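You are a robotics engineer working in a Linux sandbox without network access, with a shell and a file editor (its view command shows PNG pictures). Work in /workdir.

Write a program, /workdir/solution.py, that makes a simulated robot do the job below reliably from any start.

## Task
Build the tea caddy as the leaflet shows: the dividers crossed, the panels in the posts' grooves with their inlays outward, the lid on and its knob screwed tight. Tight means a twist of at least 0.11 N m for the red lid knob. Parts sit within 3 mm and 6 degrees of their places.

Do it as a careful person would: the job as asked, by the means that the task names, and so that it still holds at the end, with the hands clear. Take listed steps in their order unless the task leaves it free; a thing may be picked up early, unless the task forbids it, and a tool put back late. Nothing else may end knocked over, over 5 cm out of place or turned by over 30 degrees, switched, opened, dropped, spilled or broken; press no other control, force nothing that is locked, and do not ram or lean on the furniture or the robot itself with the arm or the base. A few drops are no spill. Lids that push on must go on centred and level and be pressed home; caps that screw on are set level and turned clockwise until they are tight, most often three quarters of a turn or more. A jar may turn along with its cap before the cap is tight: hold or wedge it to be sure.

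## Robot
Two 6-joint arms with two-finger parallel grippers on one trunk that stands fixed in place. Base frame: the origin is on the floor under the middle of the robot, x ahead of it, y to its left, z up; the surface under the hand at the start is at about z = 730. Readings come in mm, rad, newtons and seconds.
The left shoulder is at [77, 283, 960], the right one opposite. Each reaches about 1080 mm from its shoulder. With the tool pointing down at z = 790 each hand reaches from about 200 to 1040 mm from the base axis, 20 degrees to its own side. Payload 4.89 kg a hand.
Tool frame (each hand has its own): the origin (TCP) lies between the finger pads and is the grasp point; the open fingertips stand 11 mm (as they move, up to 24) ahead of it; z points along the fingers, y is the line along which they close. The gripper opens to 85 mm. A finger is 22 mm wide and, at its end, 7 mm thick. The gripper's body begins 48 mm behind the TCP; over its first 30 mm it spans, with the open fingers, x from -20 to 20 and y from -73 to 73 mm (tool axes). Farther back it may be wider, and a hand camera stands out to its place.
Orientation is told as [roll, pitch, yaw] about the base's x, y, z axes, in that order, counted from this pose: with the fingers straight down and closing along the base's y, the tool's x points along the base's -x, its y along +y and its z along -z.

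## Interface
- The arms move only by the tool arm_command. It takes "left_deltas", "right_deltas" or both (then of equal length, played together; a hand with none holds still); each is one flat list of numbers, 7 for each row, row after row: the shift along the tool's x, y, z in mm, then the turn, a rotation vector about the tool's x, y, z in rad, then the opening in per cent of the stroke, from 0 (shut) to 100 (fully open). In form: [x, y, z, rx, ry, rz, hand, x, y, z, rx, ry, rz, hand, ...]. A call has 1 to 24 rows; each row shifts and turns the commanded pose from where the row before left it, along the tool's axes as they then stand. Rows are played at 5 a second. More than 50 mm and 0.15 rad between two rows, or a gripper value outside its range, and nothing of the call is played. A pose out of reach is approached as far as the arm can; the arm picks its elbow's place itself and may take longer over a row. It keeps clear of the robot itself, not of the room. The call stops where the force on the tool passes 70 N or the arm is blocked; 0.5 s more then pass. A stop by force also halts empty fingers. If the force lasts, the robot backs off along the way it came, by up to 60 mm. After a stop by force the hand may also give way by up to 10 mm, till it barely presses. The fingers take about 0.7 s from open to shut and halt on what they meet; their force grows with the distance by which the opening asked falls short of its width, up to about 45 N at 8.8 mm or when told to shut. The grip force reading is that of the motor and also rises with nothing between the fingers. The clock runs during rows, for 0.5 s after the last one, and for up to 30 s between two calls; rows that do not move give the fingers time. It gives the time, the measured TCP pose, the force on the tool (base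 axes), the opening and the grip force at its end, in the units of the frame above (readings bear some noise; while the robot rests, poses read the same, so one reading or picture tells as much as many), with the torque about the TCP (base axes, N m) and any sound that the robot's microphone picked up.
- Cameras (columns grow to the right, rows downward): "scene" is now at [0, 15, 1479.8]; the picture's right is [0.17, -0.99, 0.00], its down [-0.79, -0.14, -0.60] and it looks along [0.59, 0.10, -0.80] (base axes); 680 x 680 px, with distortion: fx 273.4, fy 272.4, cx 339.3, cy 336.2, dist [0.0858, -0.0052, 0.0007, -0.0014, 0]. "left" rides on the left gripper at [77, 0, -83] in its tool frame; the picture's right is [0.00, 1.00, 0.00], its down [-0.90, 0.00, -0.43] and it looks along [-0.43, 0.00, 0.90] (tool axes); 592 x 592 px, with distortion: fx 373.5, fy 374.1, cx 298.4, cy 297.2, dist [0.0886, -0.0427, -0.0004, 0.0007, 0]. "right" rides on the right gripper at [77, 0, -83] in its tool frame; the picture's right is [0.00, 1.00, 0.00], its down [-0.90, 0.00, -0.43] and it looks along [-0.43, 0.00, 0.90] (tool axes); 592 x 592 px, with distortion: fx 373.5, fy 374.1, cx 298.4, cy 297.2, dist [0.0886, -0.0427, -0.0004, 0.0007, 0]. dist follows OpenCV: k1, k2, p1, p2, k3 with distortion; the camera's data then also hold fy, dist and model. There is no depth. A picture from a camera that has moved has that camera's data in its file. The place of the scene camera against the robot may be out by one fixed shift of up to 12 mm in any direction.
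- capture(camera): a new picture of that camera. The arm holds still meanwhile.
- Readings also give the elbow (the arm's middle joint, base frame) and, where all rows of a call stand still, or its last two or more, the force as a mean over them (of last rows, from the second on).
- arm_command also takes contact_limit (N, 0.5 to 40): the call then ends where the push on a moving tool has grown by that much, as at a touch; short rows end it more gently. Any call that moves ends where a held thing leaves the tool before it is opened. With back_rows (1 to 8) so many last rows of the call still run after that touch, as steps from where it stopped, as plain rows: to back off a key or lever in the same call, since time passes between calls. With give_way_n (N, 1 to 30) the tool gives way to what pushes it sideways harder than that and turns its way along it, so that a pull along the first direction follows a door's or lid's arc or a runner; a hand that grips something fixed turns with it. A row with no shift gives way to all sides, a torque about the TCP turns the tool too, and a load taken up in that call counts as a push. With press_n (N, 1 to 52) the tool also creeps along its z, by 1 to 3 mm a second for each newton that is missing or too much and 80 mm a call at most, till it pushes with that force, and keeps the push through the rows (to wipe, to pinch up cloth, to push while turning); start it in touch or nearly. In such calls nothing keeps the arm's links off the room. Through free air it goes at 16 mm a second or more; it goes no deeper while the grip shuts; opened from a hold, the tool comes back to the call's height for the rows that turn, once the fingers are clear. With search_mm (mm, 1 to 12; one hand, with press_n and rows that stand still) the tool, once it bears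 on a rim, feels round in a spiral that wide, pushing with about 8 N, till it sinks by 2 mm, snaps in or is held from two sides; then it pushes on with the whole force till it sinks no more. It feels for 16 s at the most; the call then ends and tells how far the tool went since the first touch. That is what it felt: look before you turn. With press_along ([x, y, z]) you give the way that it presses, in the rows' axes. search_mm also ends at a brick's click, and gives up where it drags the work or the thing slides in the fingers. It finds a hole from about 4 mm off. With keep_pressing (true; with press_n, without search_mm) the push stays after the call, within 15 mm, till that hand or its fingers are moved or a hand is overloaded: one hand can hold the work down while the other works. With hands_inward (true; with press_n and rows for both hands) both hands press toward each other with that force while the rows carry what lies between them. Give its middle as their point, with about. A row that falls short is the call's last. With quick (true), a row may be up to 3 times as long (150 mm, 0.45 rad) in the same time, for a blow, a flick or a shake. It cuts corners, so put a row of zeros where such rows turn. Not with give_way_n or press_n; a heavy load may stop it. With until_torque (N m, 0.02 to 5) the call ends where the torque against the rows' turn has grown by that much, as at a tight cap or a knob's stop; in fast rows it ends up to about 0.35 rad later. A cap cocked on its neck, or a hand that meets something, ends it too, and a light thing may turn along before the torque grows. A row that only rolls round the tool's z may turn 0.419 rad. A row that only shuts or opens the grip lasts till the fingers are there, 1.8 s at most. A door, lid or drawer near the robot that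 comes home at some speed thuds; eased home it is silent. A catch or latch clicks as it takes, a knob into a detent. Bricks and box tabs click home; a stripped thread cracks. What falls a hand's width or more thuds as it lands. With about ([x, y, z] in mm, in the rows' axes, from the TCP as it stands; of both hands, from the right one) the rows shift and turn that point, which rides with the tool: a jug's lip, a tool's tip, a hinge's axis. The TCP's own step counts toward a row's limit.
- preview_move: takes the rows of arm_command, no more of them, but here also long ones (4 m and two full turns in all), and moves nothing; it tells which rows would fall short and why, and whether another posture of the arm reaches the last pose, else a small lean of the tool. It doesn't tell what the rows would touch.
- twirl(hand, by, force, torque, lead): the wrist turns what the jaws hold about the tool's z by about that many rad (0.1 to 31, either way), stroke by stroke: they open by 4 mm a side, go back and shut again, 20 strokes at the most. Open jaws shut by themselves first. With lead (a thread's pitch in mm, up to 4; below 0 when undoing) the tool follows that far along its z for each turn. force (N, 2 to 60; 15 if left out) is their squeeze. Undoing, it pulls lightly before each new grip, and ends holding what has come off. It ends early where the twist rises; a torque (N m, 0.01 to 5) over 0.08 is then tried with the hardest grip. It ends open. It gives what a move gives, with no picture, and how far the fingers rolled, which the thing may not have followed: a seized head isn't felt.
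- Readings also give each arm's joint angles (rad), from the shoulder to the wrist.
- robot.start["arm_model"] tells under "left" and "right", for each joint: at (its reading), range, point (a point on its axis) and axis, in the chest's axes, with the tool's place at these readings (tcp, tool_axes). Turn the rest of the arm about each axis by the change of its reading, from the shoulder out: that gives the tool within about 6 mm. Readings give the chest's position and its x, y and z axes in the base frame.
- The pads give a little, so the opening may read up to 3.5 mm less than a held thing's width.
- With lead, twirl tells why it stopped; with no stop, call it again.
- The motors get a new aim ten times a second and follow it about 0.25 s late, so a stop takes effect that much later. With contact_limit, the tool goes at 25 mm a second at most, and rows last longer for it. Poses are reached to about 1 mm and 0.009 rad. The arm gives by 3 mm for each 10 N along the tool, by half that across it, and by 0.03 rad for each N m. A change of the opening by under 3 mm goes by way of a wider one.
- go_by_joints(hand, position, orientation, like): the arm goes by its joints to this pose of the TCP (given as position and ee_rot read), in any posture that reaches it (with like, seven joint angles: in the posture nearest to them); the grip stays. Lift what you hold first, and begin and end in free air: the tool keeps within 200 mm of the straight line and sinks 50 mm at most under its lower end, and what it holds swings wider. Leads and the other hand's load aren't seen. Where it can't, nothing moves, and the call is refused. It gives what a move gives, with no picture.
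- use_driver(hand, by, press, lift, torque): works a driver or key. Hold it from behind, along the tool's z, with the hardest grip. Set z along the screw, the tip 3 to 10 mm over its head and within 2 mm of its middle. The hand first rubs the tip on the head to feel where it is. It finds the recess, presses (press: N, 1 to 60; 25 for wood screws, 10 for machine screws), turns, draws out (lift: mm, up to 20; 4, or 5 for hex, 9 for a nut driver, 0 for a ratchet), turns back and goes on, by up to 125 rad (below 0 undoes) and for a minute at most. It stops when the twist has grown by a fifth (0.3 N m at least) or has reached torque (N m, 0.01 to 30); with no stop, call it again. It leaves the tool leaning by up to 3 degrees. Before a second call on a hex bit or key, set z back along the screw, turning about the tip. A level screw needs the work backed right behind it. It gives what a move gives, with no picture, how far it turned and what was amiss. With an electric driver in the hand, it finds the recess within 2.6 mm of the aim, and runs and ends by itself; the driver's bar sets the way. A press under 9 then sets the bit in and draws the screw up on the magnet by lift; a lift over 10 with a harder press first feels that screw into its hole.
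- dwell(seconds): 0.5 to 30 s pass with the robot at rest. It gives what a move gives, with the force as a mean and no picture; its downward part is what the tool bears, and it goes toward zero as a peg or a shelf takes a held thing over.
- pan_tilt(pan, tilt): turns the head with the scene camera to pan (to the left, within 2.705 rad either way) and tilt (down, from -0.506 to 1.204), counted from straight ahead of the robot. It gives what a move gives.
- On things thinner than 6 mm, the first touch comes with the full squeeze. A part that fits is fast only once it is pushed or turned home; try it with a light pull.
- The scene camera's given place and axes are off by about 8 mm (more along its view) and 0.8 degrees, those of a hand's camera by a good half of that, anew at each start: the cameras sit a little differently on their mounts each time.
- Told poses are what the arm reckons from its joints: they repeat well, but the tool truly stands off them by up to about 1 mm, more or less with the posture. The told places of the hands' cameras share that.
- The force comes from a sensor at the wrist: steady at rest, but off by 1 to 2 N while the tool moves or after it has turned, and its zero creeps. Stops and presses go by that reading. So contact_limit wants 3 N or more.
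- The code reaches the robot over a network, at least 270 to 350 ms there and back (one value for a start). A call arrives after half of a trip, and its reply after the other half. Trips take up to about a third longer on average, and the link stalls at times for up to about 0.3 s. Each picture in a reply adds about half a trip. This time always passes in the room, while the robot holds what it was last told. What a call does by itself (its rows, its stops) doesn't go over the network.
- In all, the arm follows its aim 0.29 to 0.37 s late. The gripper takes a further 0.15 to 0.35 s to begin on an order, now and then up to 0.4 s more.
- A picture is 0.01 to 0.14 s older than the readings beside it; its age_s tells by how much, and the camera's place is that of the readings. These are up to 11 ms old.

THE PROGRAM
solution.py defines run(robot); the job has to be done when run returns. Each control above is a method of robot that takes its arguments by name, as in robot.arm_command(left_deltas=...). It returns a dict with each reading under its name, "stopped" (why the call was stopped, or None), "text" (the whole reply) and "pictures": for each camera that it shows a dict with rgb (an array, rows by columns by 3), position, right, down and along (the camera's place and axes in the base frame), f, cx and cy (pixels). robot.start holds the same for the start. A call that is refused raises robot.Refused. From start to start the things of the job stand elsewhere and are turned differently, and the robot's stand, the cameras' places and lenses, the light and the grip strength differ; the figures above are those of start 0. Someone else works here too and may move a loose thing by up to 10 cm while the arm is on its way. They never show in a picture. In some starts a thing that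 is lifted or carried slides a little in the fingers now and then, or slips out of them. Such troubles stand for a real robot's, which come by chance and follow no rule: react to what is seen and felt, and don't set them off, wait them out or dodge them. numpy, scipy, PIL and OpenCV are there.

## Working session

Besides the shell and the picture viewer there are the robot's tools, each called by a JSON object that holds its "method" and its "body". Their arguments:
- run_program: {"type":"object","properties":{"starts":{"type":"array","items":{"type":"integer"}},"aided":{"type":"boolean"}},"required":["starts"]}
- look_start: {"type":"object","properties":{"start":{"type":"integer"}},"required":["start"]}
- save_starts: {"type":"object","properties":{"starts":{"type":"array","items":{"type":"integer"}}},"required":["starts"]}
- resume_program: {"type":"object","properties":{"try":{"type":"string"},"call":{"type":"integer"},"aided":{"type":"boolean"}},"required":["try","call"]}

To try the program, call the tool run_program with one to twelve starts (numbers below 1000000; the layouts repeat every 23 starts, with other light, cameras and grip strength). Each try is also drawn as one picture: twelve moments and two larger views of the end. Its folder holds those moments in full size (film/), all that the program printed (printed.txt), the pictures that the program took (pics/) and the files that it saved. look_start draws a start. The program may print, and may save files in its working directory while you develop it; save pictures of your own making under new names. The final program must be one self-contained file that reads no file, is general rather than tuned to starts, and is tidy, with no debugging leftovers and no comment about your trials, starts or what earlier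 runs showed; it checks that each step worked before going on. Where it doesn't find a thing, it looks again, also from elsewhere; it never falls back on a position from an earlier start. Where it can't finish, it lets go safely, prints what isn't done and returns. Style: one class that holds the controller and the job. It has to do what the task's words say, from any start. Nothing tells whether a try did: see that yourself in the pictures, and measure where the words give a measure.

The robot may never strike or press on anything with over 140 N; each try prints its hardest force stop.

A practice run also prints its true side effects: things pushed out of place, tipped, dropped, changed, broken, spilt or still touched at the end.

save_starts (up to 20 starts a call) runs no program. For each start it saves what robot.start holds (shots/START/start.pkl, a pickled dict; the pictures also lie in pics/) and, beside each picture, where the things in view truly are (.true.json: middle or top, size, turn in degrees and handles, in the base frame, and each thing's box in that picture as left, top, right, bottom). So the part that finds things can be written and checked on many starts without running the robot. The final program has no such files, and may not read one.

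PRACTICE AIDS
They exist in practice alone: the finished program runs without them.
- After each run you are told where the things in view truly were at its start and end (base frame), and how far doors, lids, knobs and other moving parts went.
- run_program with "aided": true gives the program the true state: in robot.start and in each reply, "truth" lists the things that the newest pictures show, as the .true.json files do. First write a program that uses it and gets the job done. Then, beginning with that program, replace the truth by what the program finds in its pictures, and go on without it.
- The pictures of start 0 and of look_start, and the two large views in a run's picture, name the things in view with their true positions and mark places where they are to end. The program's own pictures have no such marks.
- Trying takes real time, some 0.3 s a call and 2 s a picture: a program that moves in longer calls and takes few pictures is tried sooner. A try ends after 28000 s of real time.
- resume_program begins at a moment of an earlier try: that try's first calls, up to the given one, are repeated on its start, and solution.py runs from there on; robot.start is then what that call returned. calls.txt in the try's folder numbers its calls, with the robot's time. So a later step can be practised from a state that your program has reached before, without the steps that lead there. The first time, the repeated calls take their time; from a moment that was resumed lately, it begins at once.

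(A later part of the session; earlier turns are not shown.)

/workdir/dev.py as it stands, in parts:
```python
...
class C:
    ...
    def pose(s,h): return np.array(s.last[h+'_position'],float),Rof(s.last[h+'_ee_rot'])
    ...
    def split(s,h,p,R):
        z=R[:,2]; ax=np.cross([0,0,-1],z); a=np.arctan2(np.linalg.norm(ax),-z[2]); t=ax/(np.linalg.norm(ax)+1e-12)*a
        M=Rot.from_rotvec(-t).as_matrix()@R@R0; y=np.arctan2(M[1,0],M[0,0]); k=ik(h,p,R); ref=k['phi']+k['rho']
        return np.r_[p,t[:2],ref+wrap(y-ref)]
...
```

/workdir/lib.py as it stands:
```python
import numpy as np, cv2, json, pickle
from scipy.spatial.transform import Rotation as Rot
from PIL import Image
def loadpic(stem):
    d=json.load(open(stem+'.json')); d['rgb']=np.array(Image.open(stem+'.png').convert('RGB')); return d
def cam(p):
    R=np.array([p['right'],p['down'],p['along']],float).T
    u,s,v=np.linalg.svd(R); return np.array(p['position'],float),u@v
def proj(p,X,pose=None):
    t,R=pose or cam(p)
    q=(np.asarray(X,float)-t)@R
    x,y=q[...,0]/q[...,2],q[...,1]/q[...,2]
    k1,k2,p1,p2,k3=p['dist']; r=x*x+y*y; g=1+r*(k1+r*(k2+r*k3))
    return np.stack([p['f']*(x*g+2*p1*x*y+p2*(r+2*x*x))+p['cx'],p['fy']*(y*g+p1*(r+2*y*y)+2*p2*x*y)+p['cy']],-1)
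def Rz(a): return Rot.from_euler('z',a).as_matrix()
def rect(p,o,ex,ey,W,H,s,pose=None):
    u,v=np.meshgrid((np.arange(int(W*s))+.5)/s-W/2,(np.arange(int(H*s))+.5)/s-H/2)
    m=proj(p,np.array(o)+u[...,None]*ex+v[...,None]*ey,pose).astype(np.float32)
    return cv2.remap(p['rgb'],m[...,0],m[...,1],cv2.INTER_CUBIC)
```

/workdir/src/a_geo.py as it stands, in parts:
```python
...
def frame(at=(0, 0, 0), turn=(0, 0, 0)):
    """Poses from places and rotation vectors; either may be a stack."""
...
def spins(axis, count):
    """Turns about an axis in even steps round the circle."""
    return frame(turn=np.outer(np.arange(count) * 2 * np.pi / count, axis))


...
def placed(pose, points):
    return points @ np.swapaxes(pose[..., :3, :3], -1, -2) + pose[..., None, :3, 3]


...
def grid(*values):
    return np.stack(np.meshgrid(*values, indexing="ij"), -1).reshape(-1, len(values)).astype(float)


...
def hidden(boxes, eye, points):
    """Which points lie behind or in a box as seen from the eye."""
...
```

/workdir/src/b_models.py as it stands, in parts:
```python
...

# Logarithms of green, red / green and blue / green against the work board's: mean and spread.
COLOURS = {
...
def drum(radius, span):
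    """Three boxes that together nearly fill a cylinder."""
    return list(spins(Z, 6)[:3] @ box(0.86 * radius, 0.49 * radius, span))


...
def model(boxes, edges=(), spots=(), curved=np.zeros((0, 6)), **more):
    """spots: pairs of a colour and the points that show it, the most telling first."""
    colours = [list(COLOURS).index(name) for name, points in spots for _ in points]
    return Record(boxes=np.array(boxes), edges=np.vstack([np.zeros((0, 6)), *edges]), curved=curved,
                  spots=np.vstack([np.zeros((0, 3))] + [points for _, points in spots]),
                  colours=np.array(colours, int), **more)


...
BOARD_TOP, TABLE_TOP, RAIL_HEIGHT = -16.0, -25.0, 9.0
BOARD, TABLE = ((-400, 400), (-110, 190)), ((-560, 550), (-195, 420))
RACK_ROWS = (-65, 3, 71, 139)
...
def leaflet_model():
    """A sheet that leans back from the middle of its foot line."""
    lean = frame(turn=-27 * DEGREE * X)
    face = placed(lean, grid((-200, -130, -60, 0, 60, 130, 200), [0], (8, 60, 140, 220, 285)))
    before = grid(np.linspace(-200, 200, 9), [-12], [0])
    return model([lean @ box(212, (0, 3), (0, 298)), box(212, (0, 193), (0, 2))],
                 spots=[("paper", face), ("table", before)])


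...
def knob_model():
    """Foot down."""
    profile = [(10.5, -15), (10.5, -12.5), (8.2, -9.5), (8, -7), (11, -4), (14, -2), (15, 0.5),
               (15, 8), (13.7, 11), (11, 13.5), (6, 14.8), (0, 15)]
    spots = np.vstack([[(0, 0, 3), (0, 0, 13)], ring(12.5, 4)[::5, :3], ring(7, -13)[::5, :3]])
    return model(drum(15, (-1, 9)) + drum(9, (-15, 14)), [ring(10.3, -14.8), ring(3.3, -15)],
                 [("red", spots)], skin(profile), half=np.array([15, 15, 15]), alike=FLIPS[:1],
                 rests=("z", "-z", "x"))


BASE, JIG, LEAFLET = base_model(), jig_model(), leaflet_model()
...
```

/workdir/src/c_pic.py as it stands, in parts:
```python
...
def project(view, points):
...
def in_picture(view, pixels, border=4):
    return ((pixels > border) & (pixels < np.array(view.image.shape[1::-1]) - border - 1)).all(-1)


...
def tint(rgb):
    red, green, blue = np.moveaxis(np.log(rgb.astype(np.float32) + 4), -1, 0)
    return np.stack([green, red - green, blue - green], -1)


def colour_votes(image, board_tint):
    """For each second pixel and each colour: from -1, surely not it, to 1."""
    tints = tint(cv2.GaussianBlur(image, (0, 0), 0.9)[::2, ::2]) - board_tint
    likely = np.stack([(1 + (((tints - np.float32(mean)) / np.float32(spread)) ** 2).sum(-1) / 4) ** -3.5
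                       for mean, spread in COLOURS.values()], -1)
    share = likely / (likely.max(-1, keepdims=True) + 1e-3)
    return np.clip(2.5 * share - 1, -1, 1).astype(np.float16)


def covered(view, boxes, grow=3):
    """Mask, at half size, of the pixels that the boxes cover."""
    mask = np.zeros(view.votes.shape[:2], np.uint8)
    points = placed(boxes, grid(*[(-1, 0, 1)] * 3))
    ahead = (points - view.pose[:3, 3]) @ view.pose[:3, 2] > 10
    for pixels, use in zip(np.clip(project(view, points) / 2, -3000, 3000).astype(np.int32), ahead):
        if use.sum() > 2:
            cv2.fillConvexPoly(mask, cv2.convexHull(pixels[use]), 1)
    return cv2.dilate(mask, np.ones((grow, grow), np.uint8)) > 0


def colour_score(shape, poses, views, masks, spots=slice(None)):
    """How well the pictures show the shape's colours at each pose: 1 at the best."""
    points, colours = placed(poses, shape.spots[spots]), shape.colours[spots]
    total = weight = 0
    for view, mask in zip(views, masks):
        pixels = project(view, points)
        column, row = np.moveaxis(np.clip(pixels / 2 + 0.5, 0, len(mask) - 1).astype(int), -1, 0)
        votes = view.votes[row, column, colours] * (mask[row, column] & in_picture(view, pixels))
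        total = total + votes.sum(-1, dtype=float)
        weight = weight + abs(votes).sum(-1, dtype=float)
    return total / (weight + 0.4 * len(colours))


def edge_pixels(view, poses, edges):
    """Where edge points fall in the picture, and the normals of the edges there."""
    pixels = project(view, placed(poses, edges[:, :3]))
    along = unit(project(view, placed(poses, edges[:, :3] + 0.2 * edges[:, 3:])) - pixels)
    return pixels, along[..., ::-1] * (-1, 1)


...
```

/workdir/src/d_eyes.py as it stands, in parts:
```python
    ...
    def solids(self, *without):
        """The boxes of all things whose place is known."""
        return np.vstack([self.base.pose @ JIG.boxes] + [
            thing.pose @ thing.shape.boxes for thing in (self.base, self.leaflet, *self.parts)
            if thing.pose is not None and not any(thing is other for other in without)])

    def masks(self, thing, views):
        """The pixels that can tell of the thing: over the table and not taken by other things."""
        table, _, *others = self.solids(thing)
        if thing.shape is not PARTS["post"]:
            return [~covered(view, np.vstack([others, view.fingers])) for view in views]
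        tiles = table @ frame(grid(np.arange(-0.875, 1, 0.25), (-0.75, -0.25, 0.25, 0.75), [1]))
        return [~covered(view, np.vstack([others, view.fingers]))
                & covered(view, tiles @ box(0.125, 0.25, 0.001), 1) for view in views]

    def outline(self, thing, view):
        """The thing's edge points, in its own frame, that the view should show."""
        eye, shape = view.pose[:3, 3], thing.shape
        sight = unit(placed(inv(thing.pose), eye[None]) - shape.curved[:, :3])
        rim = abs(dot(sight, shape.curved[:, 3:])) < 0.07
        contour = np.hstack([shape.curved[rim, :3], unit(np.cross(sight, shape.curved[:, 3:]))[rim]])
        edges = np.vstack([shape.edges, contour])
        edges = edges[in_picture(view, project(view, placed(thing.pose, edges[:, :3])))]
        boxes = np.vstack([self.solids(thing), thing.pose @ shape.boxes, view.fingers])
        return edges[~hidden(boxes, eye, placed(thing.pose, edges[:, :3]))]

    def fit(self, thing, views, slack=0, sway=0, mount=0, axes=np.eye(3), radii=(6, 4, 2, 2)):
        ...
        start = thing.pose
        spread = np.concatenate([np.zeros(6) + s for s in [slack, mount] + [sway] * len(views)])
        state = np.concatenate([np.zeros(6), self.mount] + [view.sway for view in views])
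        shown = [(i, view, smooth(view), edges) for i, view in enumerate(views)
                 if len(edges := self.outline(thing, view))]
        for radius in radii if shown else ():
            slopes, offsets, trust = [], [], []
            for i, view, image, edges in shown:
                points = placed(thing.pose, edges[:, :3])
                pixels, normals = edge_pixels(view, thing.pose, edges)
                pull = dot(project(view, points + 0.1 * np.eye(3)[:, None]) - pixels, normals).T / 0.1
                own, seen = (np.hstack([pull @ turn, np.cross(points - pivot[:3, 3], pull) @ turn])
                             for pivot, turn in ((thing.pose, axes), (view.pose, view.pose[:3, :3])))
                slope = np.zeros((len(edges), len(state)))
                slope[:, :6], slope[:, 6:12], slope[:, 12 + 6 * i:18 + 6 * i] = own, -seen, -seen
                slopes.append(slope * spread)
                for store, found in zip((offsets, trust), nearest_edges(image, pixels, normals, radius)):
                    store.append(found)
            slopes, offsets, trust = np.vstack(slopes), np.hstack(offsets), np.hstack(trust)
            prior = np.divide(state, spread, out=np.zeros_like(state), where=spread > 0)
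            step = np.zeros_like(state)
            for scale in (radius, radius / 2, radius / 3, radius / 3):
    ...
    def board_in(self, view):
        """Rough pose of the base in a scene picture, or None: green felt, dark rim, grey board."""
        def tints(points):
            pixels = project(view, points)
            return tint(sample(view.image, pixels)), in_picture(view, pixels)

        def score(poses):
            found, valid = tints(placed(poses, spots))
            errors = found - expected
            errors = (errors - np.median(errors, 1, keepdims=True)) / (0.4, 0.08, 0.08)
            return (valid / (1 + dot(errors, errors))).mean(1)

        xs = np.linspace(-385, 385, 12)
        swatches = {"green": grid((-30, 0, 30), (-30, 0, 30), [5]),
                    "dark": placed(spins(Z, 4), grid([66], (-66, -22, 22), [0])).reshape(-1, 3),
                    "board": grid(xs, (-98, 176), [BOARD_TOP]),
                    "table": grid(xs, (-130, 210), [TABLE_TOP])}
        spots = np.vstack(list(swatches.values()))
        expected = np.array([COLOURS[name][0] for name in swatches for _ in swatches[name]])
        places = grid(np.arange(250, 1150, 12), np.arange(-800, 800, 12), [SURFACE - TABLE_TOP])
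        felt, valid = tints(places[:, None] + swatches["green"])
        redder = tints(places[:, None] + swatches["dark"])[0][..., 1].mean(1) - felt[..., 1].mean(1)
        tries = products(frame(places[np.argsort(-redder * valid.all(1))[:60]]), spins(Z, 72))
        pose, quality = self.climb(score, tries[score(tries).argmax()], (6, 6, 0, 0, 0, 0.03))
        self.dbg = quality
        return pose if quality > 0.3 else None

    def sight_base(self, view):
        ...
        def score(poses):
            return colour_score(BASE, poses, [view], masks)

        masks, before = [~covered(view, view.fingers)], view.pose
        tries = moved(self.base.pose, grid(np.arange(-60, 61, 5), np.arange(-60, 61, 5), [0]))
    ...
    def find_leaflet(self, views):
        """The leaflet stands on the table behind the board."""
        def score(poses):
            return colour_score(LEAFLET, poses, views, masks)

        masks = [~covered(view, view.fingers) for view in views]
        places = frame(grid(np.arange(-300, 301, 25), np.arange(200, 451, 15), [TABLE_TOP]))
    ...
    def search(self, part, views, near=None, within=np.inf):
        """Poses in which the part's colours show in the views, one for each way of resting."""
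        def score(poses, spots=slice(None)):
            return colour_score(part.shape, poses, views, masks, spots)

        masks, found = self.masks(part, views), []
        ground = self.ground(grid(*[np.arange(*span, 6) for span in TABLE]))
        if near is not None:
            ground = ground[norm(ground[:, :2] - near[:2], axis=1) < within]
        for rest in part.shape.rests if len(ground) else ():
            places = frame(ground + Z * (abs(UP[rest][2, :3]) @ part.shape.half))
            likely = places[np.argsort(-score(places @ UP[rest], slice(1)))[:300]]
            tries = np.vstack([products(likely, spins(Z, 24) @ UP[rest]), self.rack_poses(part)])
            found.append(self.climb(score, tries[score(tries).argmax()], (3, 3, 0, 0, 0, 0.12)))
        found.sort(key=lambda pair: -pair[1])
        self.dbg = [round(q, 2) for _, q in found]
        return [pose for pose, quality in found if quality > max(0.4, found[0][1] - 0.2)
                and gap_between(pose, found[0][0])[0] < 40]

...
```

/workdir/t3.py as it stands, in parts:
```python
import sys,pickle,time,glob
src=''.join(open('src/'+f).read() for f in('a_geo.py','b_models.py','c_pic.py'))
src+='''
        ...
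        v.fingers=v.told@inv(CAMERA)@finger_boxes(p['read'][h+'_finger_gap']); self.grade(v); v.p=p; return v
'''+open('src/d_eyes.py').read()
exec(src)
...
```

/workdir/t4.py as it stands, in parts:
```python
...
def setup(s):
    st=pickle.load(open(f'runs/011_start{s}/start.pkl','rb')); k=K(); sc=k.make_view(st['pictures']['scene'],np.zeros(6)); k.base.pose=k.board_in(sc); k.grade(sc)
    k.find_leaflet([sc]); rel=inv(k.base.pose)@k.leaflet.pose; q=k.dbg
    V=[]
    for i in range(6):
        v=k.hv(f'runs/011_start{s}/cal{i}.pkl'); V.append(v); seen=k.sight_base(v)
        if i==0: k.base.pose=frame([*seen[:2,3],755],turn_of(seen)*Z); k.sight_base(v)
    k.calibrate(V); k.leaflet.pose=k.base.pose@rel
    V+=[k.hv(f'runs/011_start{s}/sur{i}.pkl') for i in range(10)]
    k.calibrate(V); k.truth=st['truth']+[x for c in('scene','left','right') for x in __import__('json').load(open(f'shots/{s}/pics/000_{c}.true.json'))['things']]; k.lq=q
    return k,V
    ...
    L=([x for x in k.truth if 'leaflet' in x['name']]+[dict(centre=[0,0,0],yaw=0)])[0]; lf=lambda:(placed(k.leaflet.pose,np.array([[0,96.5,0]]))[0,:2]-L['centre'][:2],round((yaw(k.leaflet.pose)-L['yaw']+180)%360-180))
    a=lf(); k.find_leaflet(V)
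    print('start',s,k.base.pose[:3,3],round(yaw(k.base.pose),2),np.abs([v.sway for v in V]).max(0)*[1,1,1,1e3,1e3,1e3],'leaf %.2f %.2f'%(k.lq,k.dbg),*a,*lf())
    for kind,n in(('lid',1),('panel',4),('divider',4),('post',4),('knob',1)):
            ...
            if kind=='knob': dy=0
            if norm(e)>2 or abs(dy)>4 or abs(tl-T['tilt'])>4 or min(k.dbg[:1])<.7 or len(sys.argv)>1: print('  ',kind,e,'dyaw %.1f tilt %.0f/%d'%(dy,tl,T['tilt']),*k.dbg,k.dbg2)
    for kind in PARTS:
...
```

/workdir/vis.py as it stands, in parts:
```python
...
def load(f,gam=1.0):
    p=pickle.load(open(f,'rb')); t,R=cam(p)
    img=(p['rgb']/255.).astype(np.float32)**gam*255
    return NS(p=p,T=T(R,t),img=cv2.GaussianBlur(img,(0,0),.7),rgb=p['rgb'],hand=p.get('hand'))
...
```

View /workdir/m1.png

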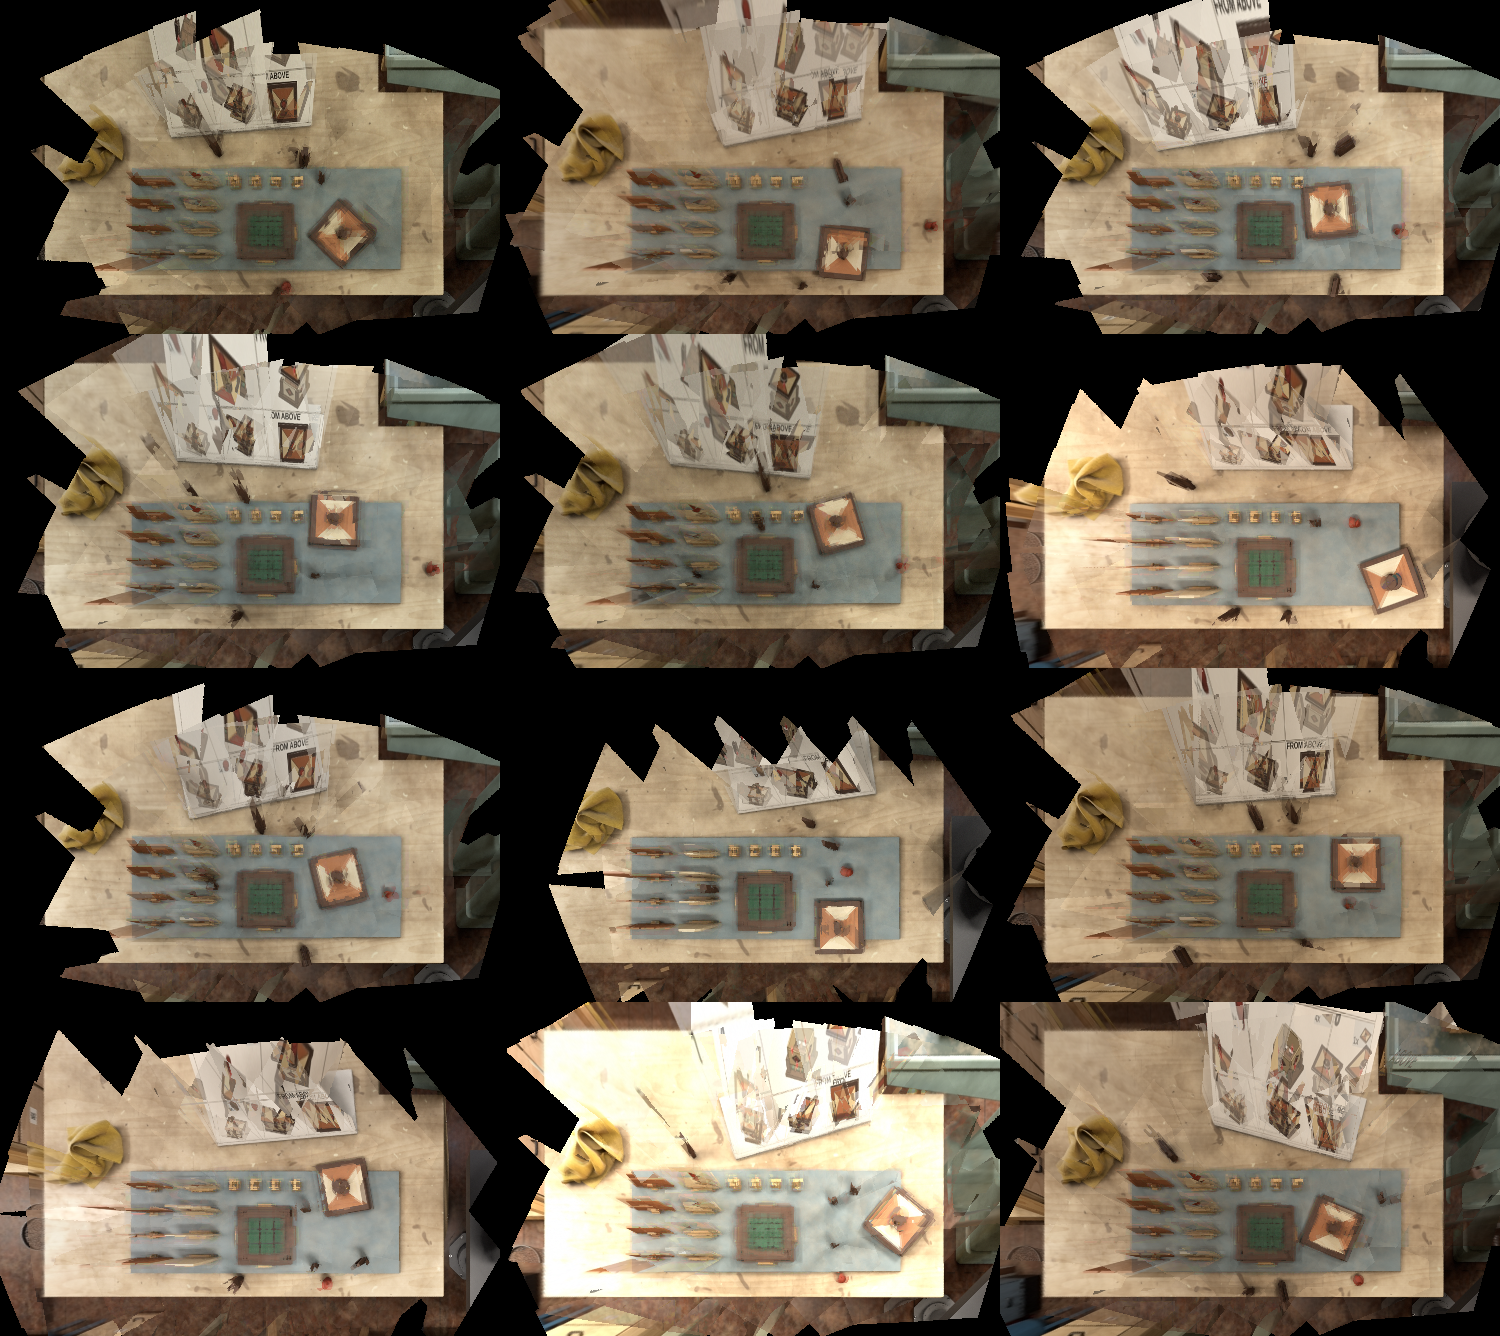

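View /workdir/m2.png

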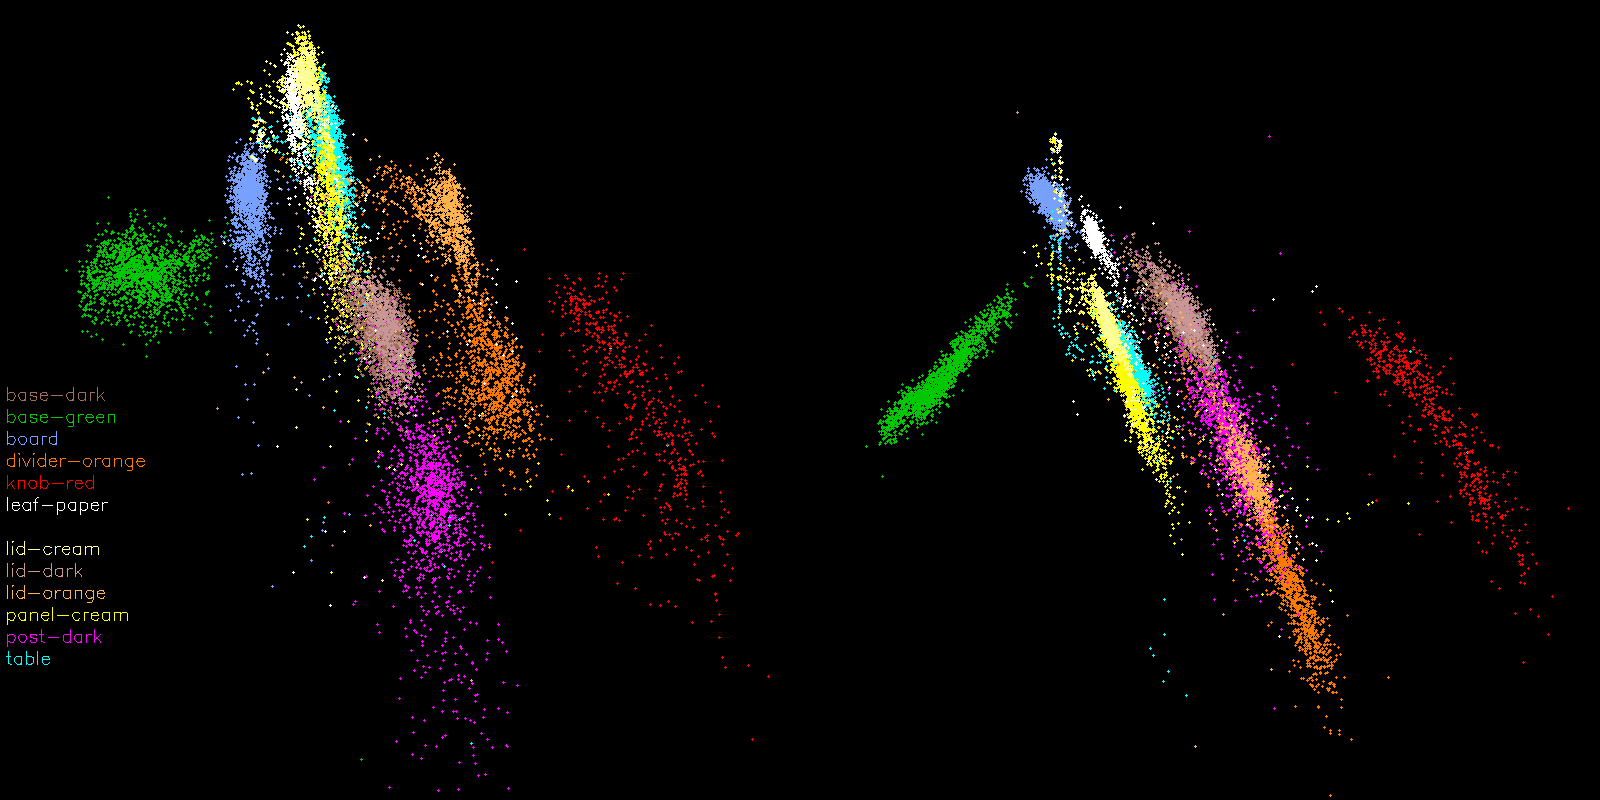

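```bash
cd /workdir/src; python3 - <<'E'
import re
s=open('b_models.py').read()
a=s.index('# Logarithms'); b=s.index('BEVEL')
s=s[:a]+'''# Each colour from light to shade: logarithms of green, red / green and blue / green, less the board's.
COLOURS = {
    "board": [(0.05, 0, 0), (-0.45, 0.01, -0.02)],
    "pale": [(0.5, 0.11, -0.12), (0.2, 0.16, -0.18), (-0.25, 0.19, -0.23)],
    "paper": [(0.4, 0.08, -0.03), (0.05, 0.1, -0.05)],
    "dark": [(-0.45, 0.26, -0.12), (-0.8, 0.32, -0.19), (-1.2, 0.38, -0.27), (-1.8, 0.37, -0.25)],
    "green": [(-0.22, -0.16, -0.15), (-0.33, -0.28, -0.23)],
    "orange": [(-0.03, 0.4, -0.3), (-0.4, 0.47, -0.38), (-0.8, 0.52, -0.45)],
    "red": [(-0.45, 0.69, -0.18), (-0.8, 0.8, -0.25), (-1.3, 0.9, -0.35)],
    "yellow": [(0, 0.22, -0.7), (-0.7, 0.3, -0.8)],
    "black": [(-1, 0.04, -0.02), (-1.7, 0.07, -0.04)],
}
'''+s[b:]
s=s.replace('"cream"','"pale"').replace('("table", before)','("pale", around)')
s=s.replace('''    before = grid(np.linspace(-200, 200, 9), [-12], [0])
    return model([lean @ box(212, (0, 3), (0, 298)), box(212, (0, 193), (0, 2))],''','''    around = np.vstack([grid(np.linspace(-200, 200, 9), [-10], [0]), grid((-225, 225), (0, 20, 40), [0])])
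    return model([lean @ box(225, (-5, 10), (0, 305)), box(225, (0, 193), (0, 2))],''')
s=s.replace("((-560, 550), (-195, 420))","((-660, 524), (-182, 420))")
s=s.replace('''    """Three boxes that together nearly fill a cylinder."""
    return list(spins(Z, 6)[:3] @ box(0.86 * radius, 0.49 * radius, span))''','''    """Four boxes that together nearly fill a cylinder."""
    return list(spins(Z, 8)[:4] @ box(0.92 * radius, 0.38 * radius, span))''')
s=s.replace('''    return model(drum(15, (-1, 9)) + drum(9, (-15, 14)), [''','''    boxes = (drum(15, (0, 8.5)) + drum(13.5, (-2, 11)) + drum(11, (-4, 13.5)) + drum(8, (-15, 14.3))
             + drum(10.5, (-15, -12.5)))
    return model(boxes, [''')
s=s.replace('''[("dark", [(7, 0, 9.5), *rim]), ("pale", np.vstack(wedges[::2])),''','''[("dark", [(7, 0, 9.5), *rim]), ("pale", np.vstack(wedges[::2])),''')
open('b_models.py','w').write(s)

s=open('c_pic.py').read()
a=s.index('def colour_votes'); b=s.index('def covered')
s=s[:a]+'''def colour_votes(image, board_tint):
    """For each colour and each second pixel: from -1, surely not it, to 1. Glare counts as pale."""
    small = cv2.GaussianBlur(image, (0, 0), 0.9)[::2, ::2]
    spread = np.float32([0.22, 0.05, 0.055])
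    tints = np.moveaxis((tint(small) - board_tint) / spread, -1, 0).copy()
    misfit = np.array([np.min([((tints - shade[:, None, None]) ** 2).sum(0)
                               for shade in np.float32(shades) / spread], 0)
                       for shades in COLOURS.values()])
    likely = (1 + misfit / 4) ** -3.5
    votes = np.clip(2.5 * likely / (likely.max(0) + 1e-3) - 1, -1, 1)
    glare = (small[..., 0] > 250) & (small[..., 1] > 215)
    votes[:, glare] = [[{"pale": 1, "paper": 0}.get(name, -1)] for name in COLOURS]
    return votes.astype(np.float16)


'''+s[b:]
s=s.replace("np.zeros(view.votes.shape[:2], np.uint8)","np.zeros(view.votes.shape[1:], np.uint8)")
a=s.index('def colour_score'); b=s.index('def edge_pixels')
s=s[:a]+'''def colour_score(shape, poses, polls, spots=slice(None)):
    """How well the polls, pairs of a view and its votes, show the shape at each pose: 1 at best."""
    points, colours = placed(poses, shape.spots[spots]), shape.colours[spots]
    total = weight = 0
    for view, votes in polls:
        pixels = project(view, points)
        cells = np.clip(pixels / 2 + 0.5, 0, np.array(votes.shape[:0:-1]) - 1).astype(int)
        cast = votes[colours, cells[..., 1], cells[..., 0]] * in_picture(view, pixels)
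        total = total + cast.sum(-1, dtype=float)
        weight = weight + abs(cast).sum(-1, dtype=float)
    return total / (weight + 0.4 * len(colours))


'''+s[b:]
open('c_pic.py','w').write(s)

s=open('d_eyes.py').read()
a=s.index('    def masks'); b=s.index('    def outline')
s=s[:a]+'''    def polls(self, thing, views):
        """The views' colour votes, without those that other things or the background explain."""
        table, board, *others = self.solids(thing)
        cells = frame(grid(np.linspace(-0.875, 0.875, 8), np.linspace(-0.75, 0.75, 4), [1]))
        tiles, pale, polls = cells @ box(0.125, 0.25, 0.001), list(COLOURS).index("pale"), []
        for view in views:
            votes = view.votes * ~covered(view, np.vstack([others, view.fingers]))
            votes[(votes > 0) & ~covered(view, table @ tiles, 1)] = 0
            votes[pale][(votes[pale] > 0) & ~covered(view, board @ tiles, 1)] = 0
            polls.append((view, votes))
        return polls

'''+s[b:]
s=s.replace('''        edges = edges[in_picture(view, project(view, placed(thing.pose, edges[:, :3])))]
        boxes = np.vstack([self.solids(thing), thing.pose @ shape.boxes, view.fingers])
        return edges[~hidden(boxes, eye, placed(thing.pose, edges[:, :3]))]''','''        points = placed(thing.pose, edges[:, :3])
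        pixels = project(view, points)
        shown = in_picture(view, pixels)
        boxes = np.vstack([self.solids(thing), thing.pose @ shape.boxes, view.fingers])
        shown[shown] = ~hidden(boxes, eye, points[shown])
        return edges[shown][np.unique(pixels[shown] // 3 @ (1, 1000), return_index=True)[1]]''')
s=s.replace('''        expected = np.array([COLOURS[name][0] for name in swatches for _ in swatches[name]])''','''        expected = np.array([COLOURS[name][name == "pale"] for name in swatches for _ in swatches[name]])''').replace('"table": grid','"pale": grid')
s=s.replace('''colour_score(BASE, poses, [view], masks)

        masks, before = [~covered(view, view.fingers)], view.pose''','''colour_score(BASE, poses, [(view, view.votes)])

        before = view.pose''')
s=s.replace('''colour_score(LEAFLET, poses, views, masks)

        masks = [~covered(view, view.fingers) for view in views]''','''colour_score(LEAFLET, poses, polls)

        polls = [(view, view.votes * ~covered(view, view.fingers)) for view in views]''')
s=s.replace("colour_score(part.shape, poses, views, masks, spots)","colour_score(part.shape, poses, polls, spots)").replace("masks, found = self.masks(part, views), []","polls, found = self.polls(part, views), []")
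open('d_eyes.py','w').write(s)
s=open('../t4.py').read()
s=s.replace("k.find_leaflet([sc]); rel=inv(k.base.pose)@k.leaflet.pose; q=k.dbg","q=0").replace("; k.leaflet.pose=k.base.pose@rel","").replace("a=lf(); k.find_leaflet(V)","a=(); k.find_leaflet(V)").replace("*a,*lf())","*(lf() if L['yaw'] else ()))")
s=s.replace("if norm(e)>2 or","if norm(e)>3.5 or")
open('../t4.py','w').write(s)
E
cd ..; python3 t4.py
```

```text
start 0 [703.8 229.6 755.6] -135.01 [0.2 0.1 0.4 0.6 0.8 0.4] leaf 0.00 0.67
  x lid 0.06  x panel 0.49  x divider 0.0  x post 0.21  x knob 0.0  15.4s
start 1 [739.3 194.3 754.8] -135.06 [0.3 0.2 0.3 1.  1.1 0.9] leaf 0.00 0.78 [0.8 1.2] 2
   divider [ 0.5 -0.1 -0.4] dyaw 0.0 tilt 179/0 0.75 0.75 ([101, 100, 99, 99], 3)
   post [ 0.4 -0.3 -1.1] dyaw -173.0 tilt 90/90 0.93 0.93 ([213, 212, 161, 155], 4)
   knob [ 5.7  3.8 -0.3] dyaw 0.0 tilt 90/74 0.87 0.85 0.76 ([34, 28, 28], 3)
  x lid 0.0  x panel 0.53  x divider 0.0  x post 0.0  x knob 0.0  14.4s
start 2 [738.5 194.7 755.7] -134.99 [0.2 0.1 0.4 0.9 0.7 0.6] leaf 0.00 0.73
   divider [-0.8  0.4  0.6] dyaw 0.0 tilt 180/0 0.86 0.84 ([115, 115, 111, 111], 3)
   post [0.2 0.4 0.4] dyaw -161.7 tilt 90/90 0.94 0.92 ([242, 240, 177, 176], 4)
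  x lid 0.06  x panel 0.41  x divider 0.0  x post 0.0  x knob 0.0  15.0s
start 3 [703.6 229.5 755.3] -135.06 [0.2 0.1 0.2 0.8 0.9 0.5] leaf 0.00 0.73
   divider [-0.8 -0.2  0.5] dyaw -0.1 tilt 180/0 0.87 0.87 ([196, 193, 191, 188], 4)
   divider [ 0.6 -1.   0. ] dyaw -0.0 tilt 180/0 0.86 0.84 ([119, 118, 117, 114], 3)
   post [ 4.8 -1.3 -8. ] dyaw 21.3 tilt 1/0 0.82 0.39 ([81, 80, 75, 53], 4)
  x lid 0.12  x panel 0.49  x divider 0.0  x post 0.43  x knob 0.0  15.4s
start 6 [703.4 229.6 755. ] -135.06 [0.3 0.2 0.5 0.9 0.8 0.6] leaf 0.00 0.68
   divider [-0.7 -0.2 -0.2] dyaw -0.2 tilt 180/0 0.73 0.73 ([184, 182, 181, 178], 4)
  x lid 0.0  x panel 0.56  x divider 0.0  x post 0.0  x knob 0.0  16.3s
start 7 [ 710.4 -335.1  755.6] 179.96 [0.1 0.2 0.2 0.6 0.7 0.9] leaf 0.00 0.73 [9.2 3.1] -1
   panel [ 0.4 -0.1  0.1] dyaw -180.0 tilt 0/0 0.94 0.94 ([234, 234, 214, 213], 4)
   panel [ 0.3 -0.2  0.2] dyaw -179.9 tilt 0/0 0.91 0.91 ([192, 191, 172, 169], 4)
   divider [-0.2 -0.6  0.6] dyaw 0.0 tilt 180/0 0.77 0.76 ([96, 95, 91, 90], 3)
   divider [ 0.4 -0.2  0.2] dyaw 0.1 tilt 0/0 0.68 0.67 ([164, 158, 150, 146], 4)
  x lid 0.0  x panel 0.41  x divider 0.0  x post 0.61  x knob 0.0  15.1s
start 10 [739.  194.5 755.7] -135.02 [0.2 0.1 0.3 0.6 0.7 0.6] leaf 0.00 0.68
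   post [-0.1  0.7 -0.3] dyaw 39.1 tilt 90/90 0.91 0.56 ([137, 124, 121, 108], 2)
  x lid 0.0  x panel 0.45  x divider 0.0  x post 0.15  x knob 0.0  15.1s
start 11 [ 710.  -334.4  756.1] 179.97 [0.2 0.2 0.3 0.6 0.5 0.3] leaf 0.00 0.76 [10.7 -3.4] 1
   panel [0.  0.6 0.9] dyaw -180.0 tilt 0/0 0.92 0.9 ([265, 249], 4)
   panel [-0.2  0.4  0.9] dyaw -180.0 tilt 0/0 0.9 0.9 ([199, 195, 180, 178], 4)
   divider [-0.6  0.2  1.5] dyaw -0.0 tilt 180/0 0.8 0.8 ([107, 104, 103, 102], 3)
  x lid 0.0  x panel 0.36  x divider 0.0  x post 0.52  x knob 0.0  14.0s
start 13 [739.1 193.7 756.1] -135.05 [0.2 0.2 0.3 0.7 0.7 0.4] leaf 0.00 0.69
   lid [ 0.2 -1.2  0.9] dyaw 0.3 tilt 0/0 0.61 ([1034], 4)
   divider [ 0.2 -0.5  0.6] dyaw 0.0 tilt 180/0 0.86 0.86 ([118, 117, 116, 113], 3)
   post [-0.3 -0.7  1.1] dyaw 44.9 tilt 90/90 0.86 0.37 ([207, 199, 154, 145], 3)
  x lid 0.12  x panel 0.36  x divider 0.2  x post 0.36  x knob 0.0  16.0s
start 14 [ 760.3 -336.7  757. ] 179.89 [0.2 0.2 0.3 1.2 0.4 0.6] leaf 0.00 0.71 [6.5 1.3] -1
   panel [ 0.4 -2.   1.3] dyaw 179.9 tilt 0/0 0.94 0.94 ([249, 248, 233, 233], 4)
   panel [ 0.4 -2.2  1.9] dyaw 179.8 tilt 0/0 0.91 0.91 ([202, 201, 184, 183], 4)
   divider [-83.   -3.2   1.7] dyaw 1.6 tilt 179/0 0.74 0.69 ([63, 61], 4)
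   divider [-0.4 -2.6  2.5] dyaw -0.0 tilt 180/0 0.69 0.69 ([112, 106, 106, 103], 3)
  x lid 0.0  x panel 0.29  x divider 0.48  x post 0.51  x knob 0.0  16.0s
start 15 [703.9 229.5 755.1] -135.06 [0.2 0.1 0.3 0.6 1.  0.6] leaf 0.00 0.74
   lid [ 0.3 -0.5 -0.2] dyaw 0.5 tilt 0/0 0.55 ([988], 4)
   divider [ 0.6 -1.  -0.2] dyaw 0.0 tilt 0/0 0.52 0.51 ([130, 126, 125, 118], 4)
   knob [ 0.2 -1.9  1.5] dyaw 0.0 tilt 88/0 0.91 0.91 0.88 ([39, 37, 20], 3)
  x lid 0.0  x panel 0.52  x divider 0.14  x post 0.0  x knob 0.0  14.6s
start 21 [703.2 230.2 755.4] -135.07 [0.2 0.2 0.3 1.  0.9 0.7] leaf 0.00 0.71 [2.9 7.2] 1
   post [-1.4  0.4  1. ] dyaw 28.1 tilt 90/90 0.89 0.3 ([141, 140, 115, 107], 4)
   knob [ 0.9 -0.8  0.4] dyaw 0.0 tilt 89/0 0.85 0.84 0.84 ([32, 24, 22], 2)
  x lid 0.06  x panel 0.49  x divider 0.0  x post 0.0  x knob 0.0  15.6s
```

```bash
cd /workdir; for s in 7 11 14; do grep -E "sur0|sur1|sur9|sur8" runs/011_start$s/log.txt | cut -c1-400; done; python3 - <<'E'
import pickle,numpy as np,json
from lib import *
for s in (7,11,14):
  for n in('sur0','sur9','sur1'):
    p=pickle.load(open(f'runs/011_start{s}/{n}.pkl','rb'))['read']; print(s,n,p['right_position'],p['right_ee_rot'],p['right_elbow'],p['right_joint angles'])
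# nearest things to the shoulder in all layouts
for s in range(23):
    T={}
    for c in ['scene','left','right']:
        for t in json.load(open(f'shots/{s}/pics/000_{c}.true.json'))['things']: T[(t['name'],tuple(t['centre']))]=t
    b=[t for t in T.values() if t['name']=='caddy base'][0]; sg=np.sign(b['centre'][1])
    L=sorted((round(np.hypot(t['centre'][0]-60,t['centre'][1]-420*sg)),t['name'].split()[-1],t['centre'][:2],t['tilt']) for t in T.values() if t['name'].split()[-1] in('lid','knob','post'))
    print(s,len(L),L[0],L[-1])
p=pickle.load(open('shots/21/start.pkl','rb'))['pictures']['scene']
ims=[rect(p,[150,0,z],np.array([0,-1.,0]),np.array([-1.,0,0]),1400,500,1) for z in(800,)]
p=pickle.load(open('runs/011_start21/sur0.pkl','rb'))
ims.append(rect(p,[150,0,800],np.array([0,-1.,0]),np.array([-1.,0,0]),1400,500,1))
Image.fromarray(np.vstack(ims)).save('m1.png')
E
```

```text
sur0 [32.   2.7 -2.9] d 236 None
sur1 [-0.1  0.6 -0.7] d 311 None
sur8 [ 0.9  0.1 -1. ] d 307 None
sur9 [27.1 -4.   0.1] d 234 stopped in row 4 (right hand): the arm was blocked (forearm on the robot's body); the commanded pose is now the measured one
sur0 [32.3  1.9 -1.6] d 236 None
sur1 [ 0.3 -0.5 -1. ] d 311 None
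sur8 [-0.4 -0.4 -0.6] d 307 None
sur9 [23.9 -2.4  0.3] d 234 None
sur0 [1.3 0.1 2.9] d 244 None
sur1 [-0.4  0.1 -0.4] d 347 None
sur8 [0.5 0.  1.3] d 343 None
sur9 [-0.  -0.6  0.7] d 240 None
7 sur0 [255.7, -347.8, 952.8] [-0.016, -0.026, 0.836] [-256.0, -288.9, 1213.0] [-0.374, -0.934, 0.0, 2.557, 1.648, 1.552, -1.21]
7 sur9 [252.6, -463.4, 955.8] [0.011, -0.059, -0.597] [-124.0, -103.0, 1175.1] [-1.026, -1.04, 0.0, 2.567, 1.576, 1.536, -0.429]
7 sur1 [393.1, -336.7, 955.0] [0.001, -0.045, 0.569] [-87.9, -385.9, 1357.0] [-0.18, -0.365, 0.0, 2.365, 2.033, 1.539, -0.749]
11 sur0 [256.0, -348.6, 954.1] [-0.019, -0.025, 0.841] [-254.9, -289.0, 1213.0] [-0.372, -0.932, 0.0, 2.553, 1.648, 1.555, -1.215]
11 sur9 [249.4, -461.8, 956.0] [-0.005, -0.042, -0.604] [-130.9, -110.9, 1179.9] [-0.998, -1.026, 0.0, 2.562, 1.578, 1.559, -0.394]
11 sur1 [393.5, -337.8, 954.7] [0.009, -0.042, 0.566] [-86.0, -385.0, 1358.2] [-0.187, -0.361, 0.0, 2.361, 2.026, 1.536, -0.75]
14 sur0 [270.6, -345.5, 958.6] [-0.002, -0.038, 0.696] [-241.1, -303.0, 1237.0] [-0.349, -0.862, 0.0, 2.531, 1.689, 1.538, -1.044]
14 sur9 [272.9, -463.9, 956.4] [0.003, -0.043, -0.552] [-143.1, -155.8, 1224.0] [-0.894, -0.901, 0.0, 2.546, 1.686, 1.552, -0.342]
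14 sur1 [441.5, -335.0, 955.3] [0.007, -0.045, 0.529] [-28.9, -399.0, 1374.9] [-0.154, -0.216, 0.0, 2.267, 2.082, 1.538, -0.681]
0 6 (508, 'knob', [553.0, 299.0], 174) (946, 'post', [971.0, 165.0], 0)
1 6 (532, 'post', [556.0, 229.0], 0) (825, 'post', [713.0, -85.0], 90)
2 6 (495, 'post', [482.0, 161.0], 90) (894, 'post', [752.0, -146.0], 90)
3 6 (592, 'post', [588.0, 153.0], 0) (951, 'post', [993.0, 235.0], 0)
4 6 (584, 'post', [632.0, 304.0], 0) (874, 'post', [858.0, 64.0], 0)
5 6 (545, 'post', [576.0, 244.0], 0) (766, 'lid', [619.0, -103.0], 0)
6 6 (561, 'post', [564.0, 173.0], 0) (882, 'post', [867.0, 65.0], 0)
7 6 (294, 'lid', [329.0, -302.0], 0) (884, 'post', [930.0, -575.0], 0)
8 6 (521, 'post', [524.0, 182.0], 0) (841, 'knob', [776.0, -21.0], 0)
9 6 (587, 'post', [611.0, 219.0], 0) (914, 'post', [899.0, 58.0], 0)
10 6 (521, 'post', [544.0, 227.0], 90) (911, 'post', [896.0, 59.0], 0)
11 6 (399, 'knob', [459.0, -422.0], 0) (798, 'post', [856.0, -370.0], 0)
12 6 (551, 'knob', [421.0, 4.0], 0) (901, 'post', [879.0, 45.0], 0)
13 6 (559, 'post', [575.0, 203.0], 0) (943, 'post', [927.0, 48.0], 90)
14 6 (430, 'post', [462.0, -267.0], 0) (806, 'post', [837.0, -207.0], 0)
15 6 (468, 'knob', [452.0, 164.0], 0) (987, 'post', [1026.0, 217.0], 0)
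16 6 (353, 'lid', [410.0, -372.0], 0) (833, 'post', [892.0, -468.0], 0)
17 6 (594, 'lid', [552.0, 88.0], 0) (870, 'post', [797.0, -42.0], 0)
18 6 (545, 'knob', [364.0, -32.0], 0) (884, 'post', [833.0, -8.0], 0)
19 6 (541, 'knob', [420.0, 16.0], 0) (902, 'post', [831.0, -49.0], 0)
20 6 (571, 'post', [605.0, 250.0], 0) (896, 'post', [817.0, -60.0], 90)
21 6 (453, 'knob', [410.0, 132.0], 0) (1032, 'post', [1080.0, 262.0], 90)
22 6 (618, 'post', [550.0, 44.0], 0) (861, 'post', [795.0, -29.0], 0)
```

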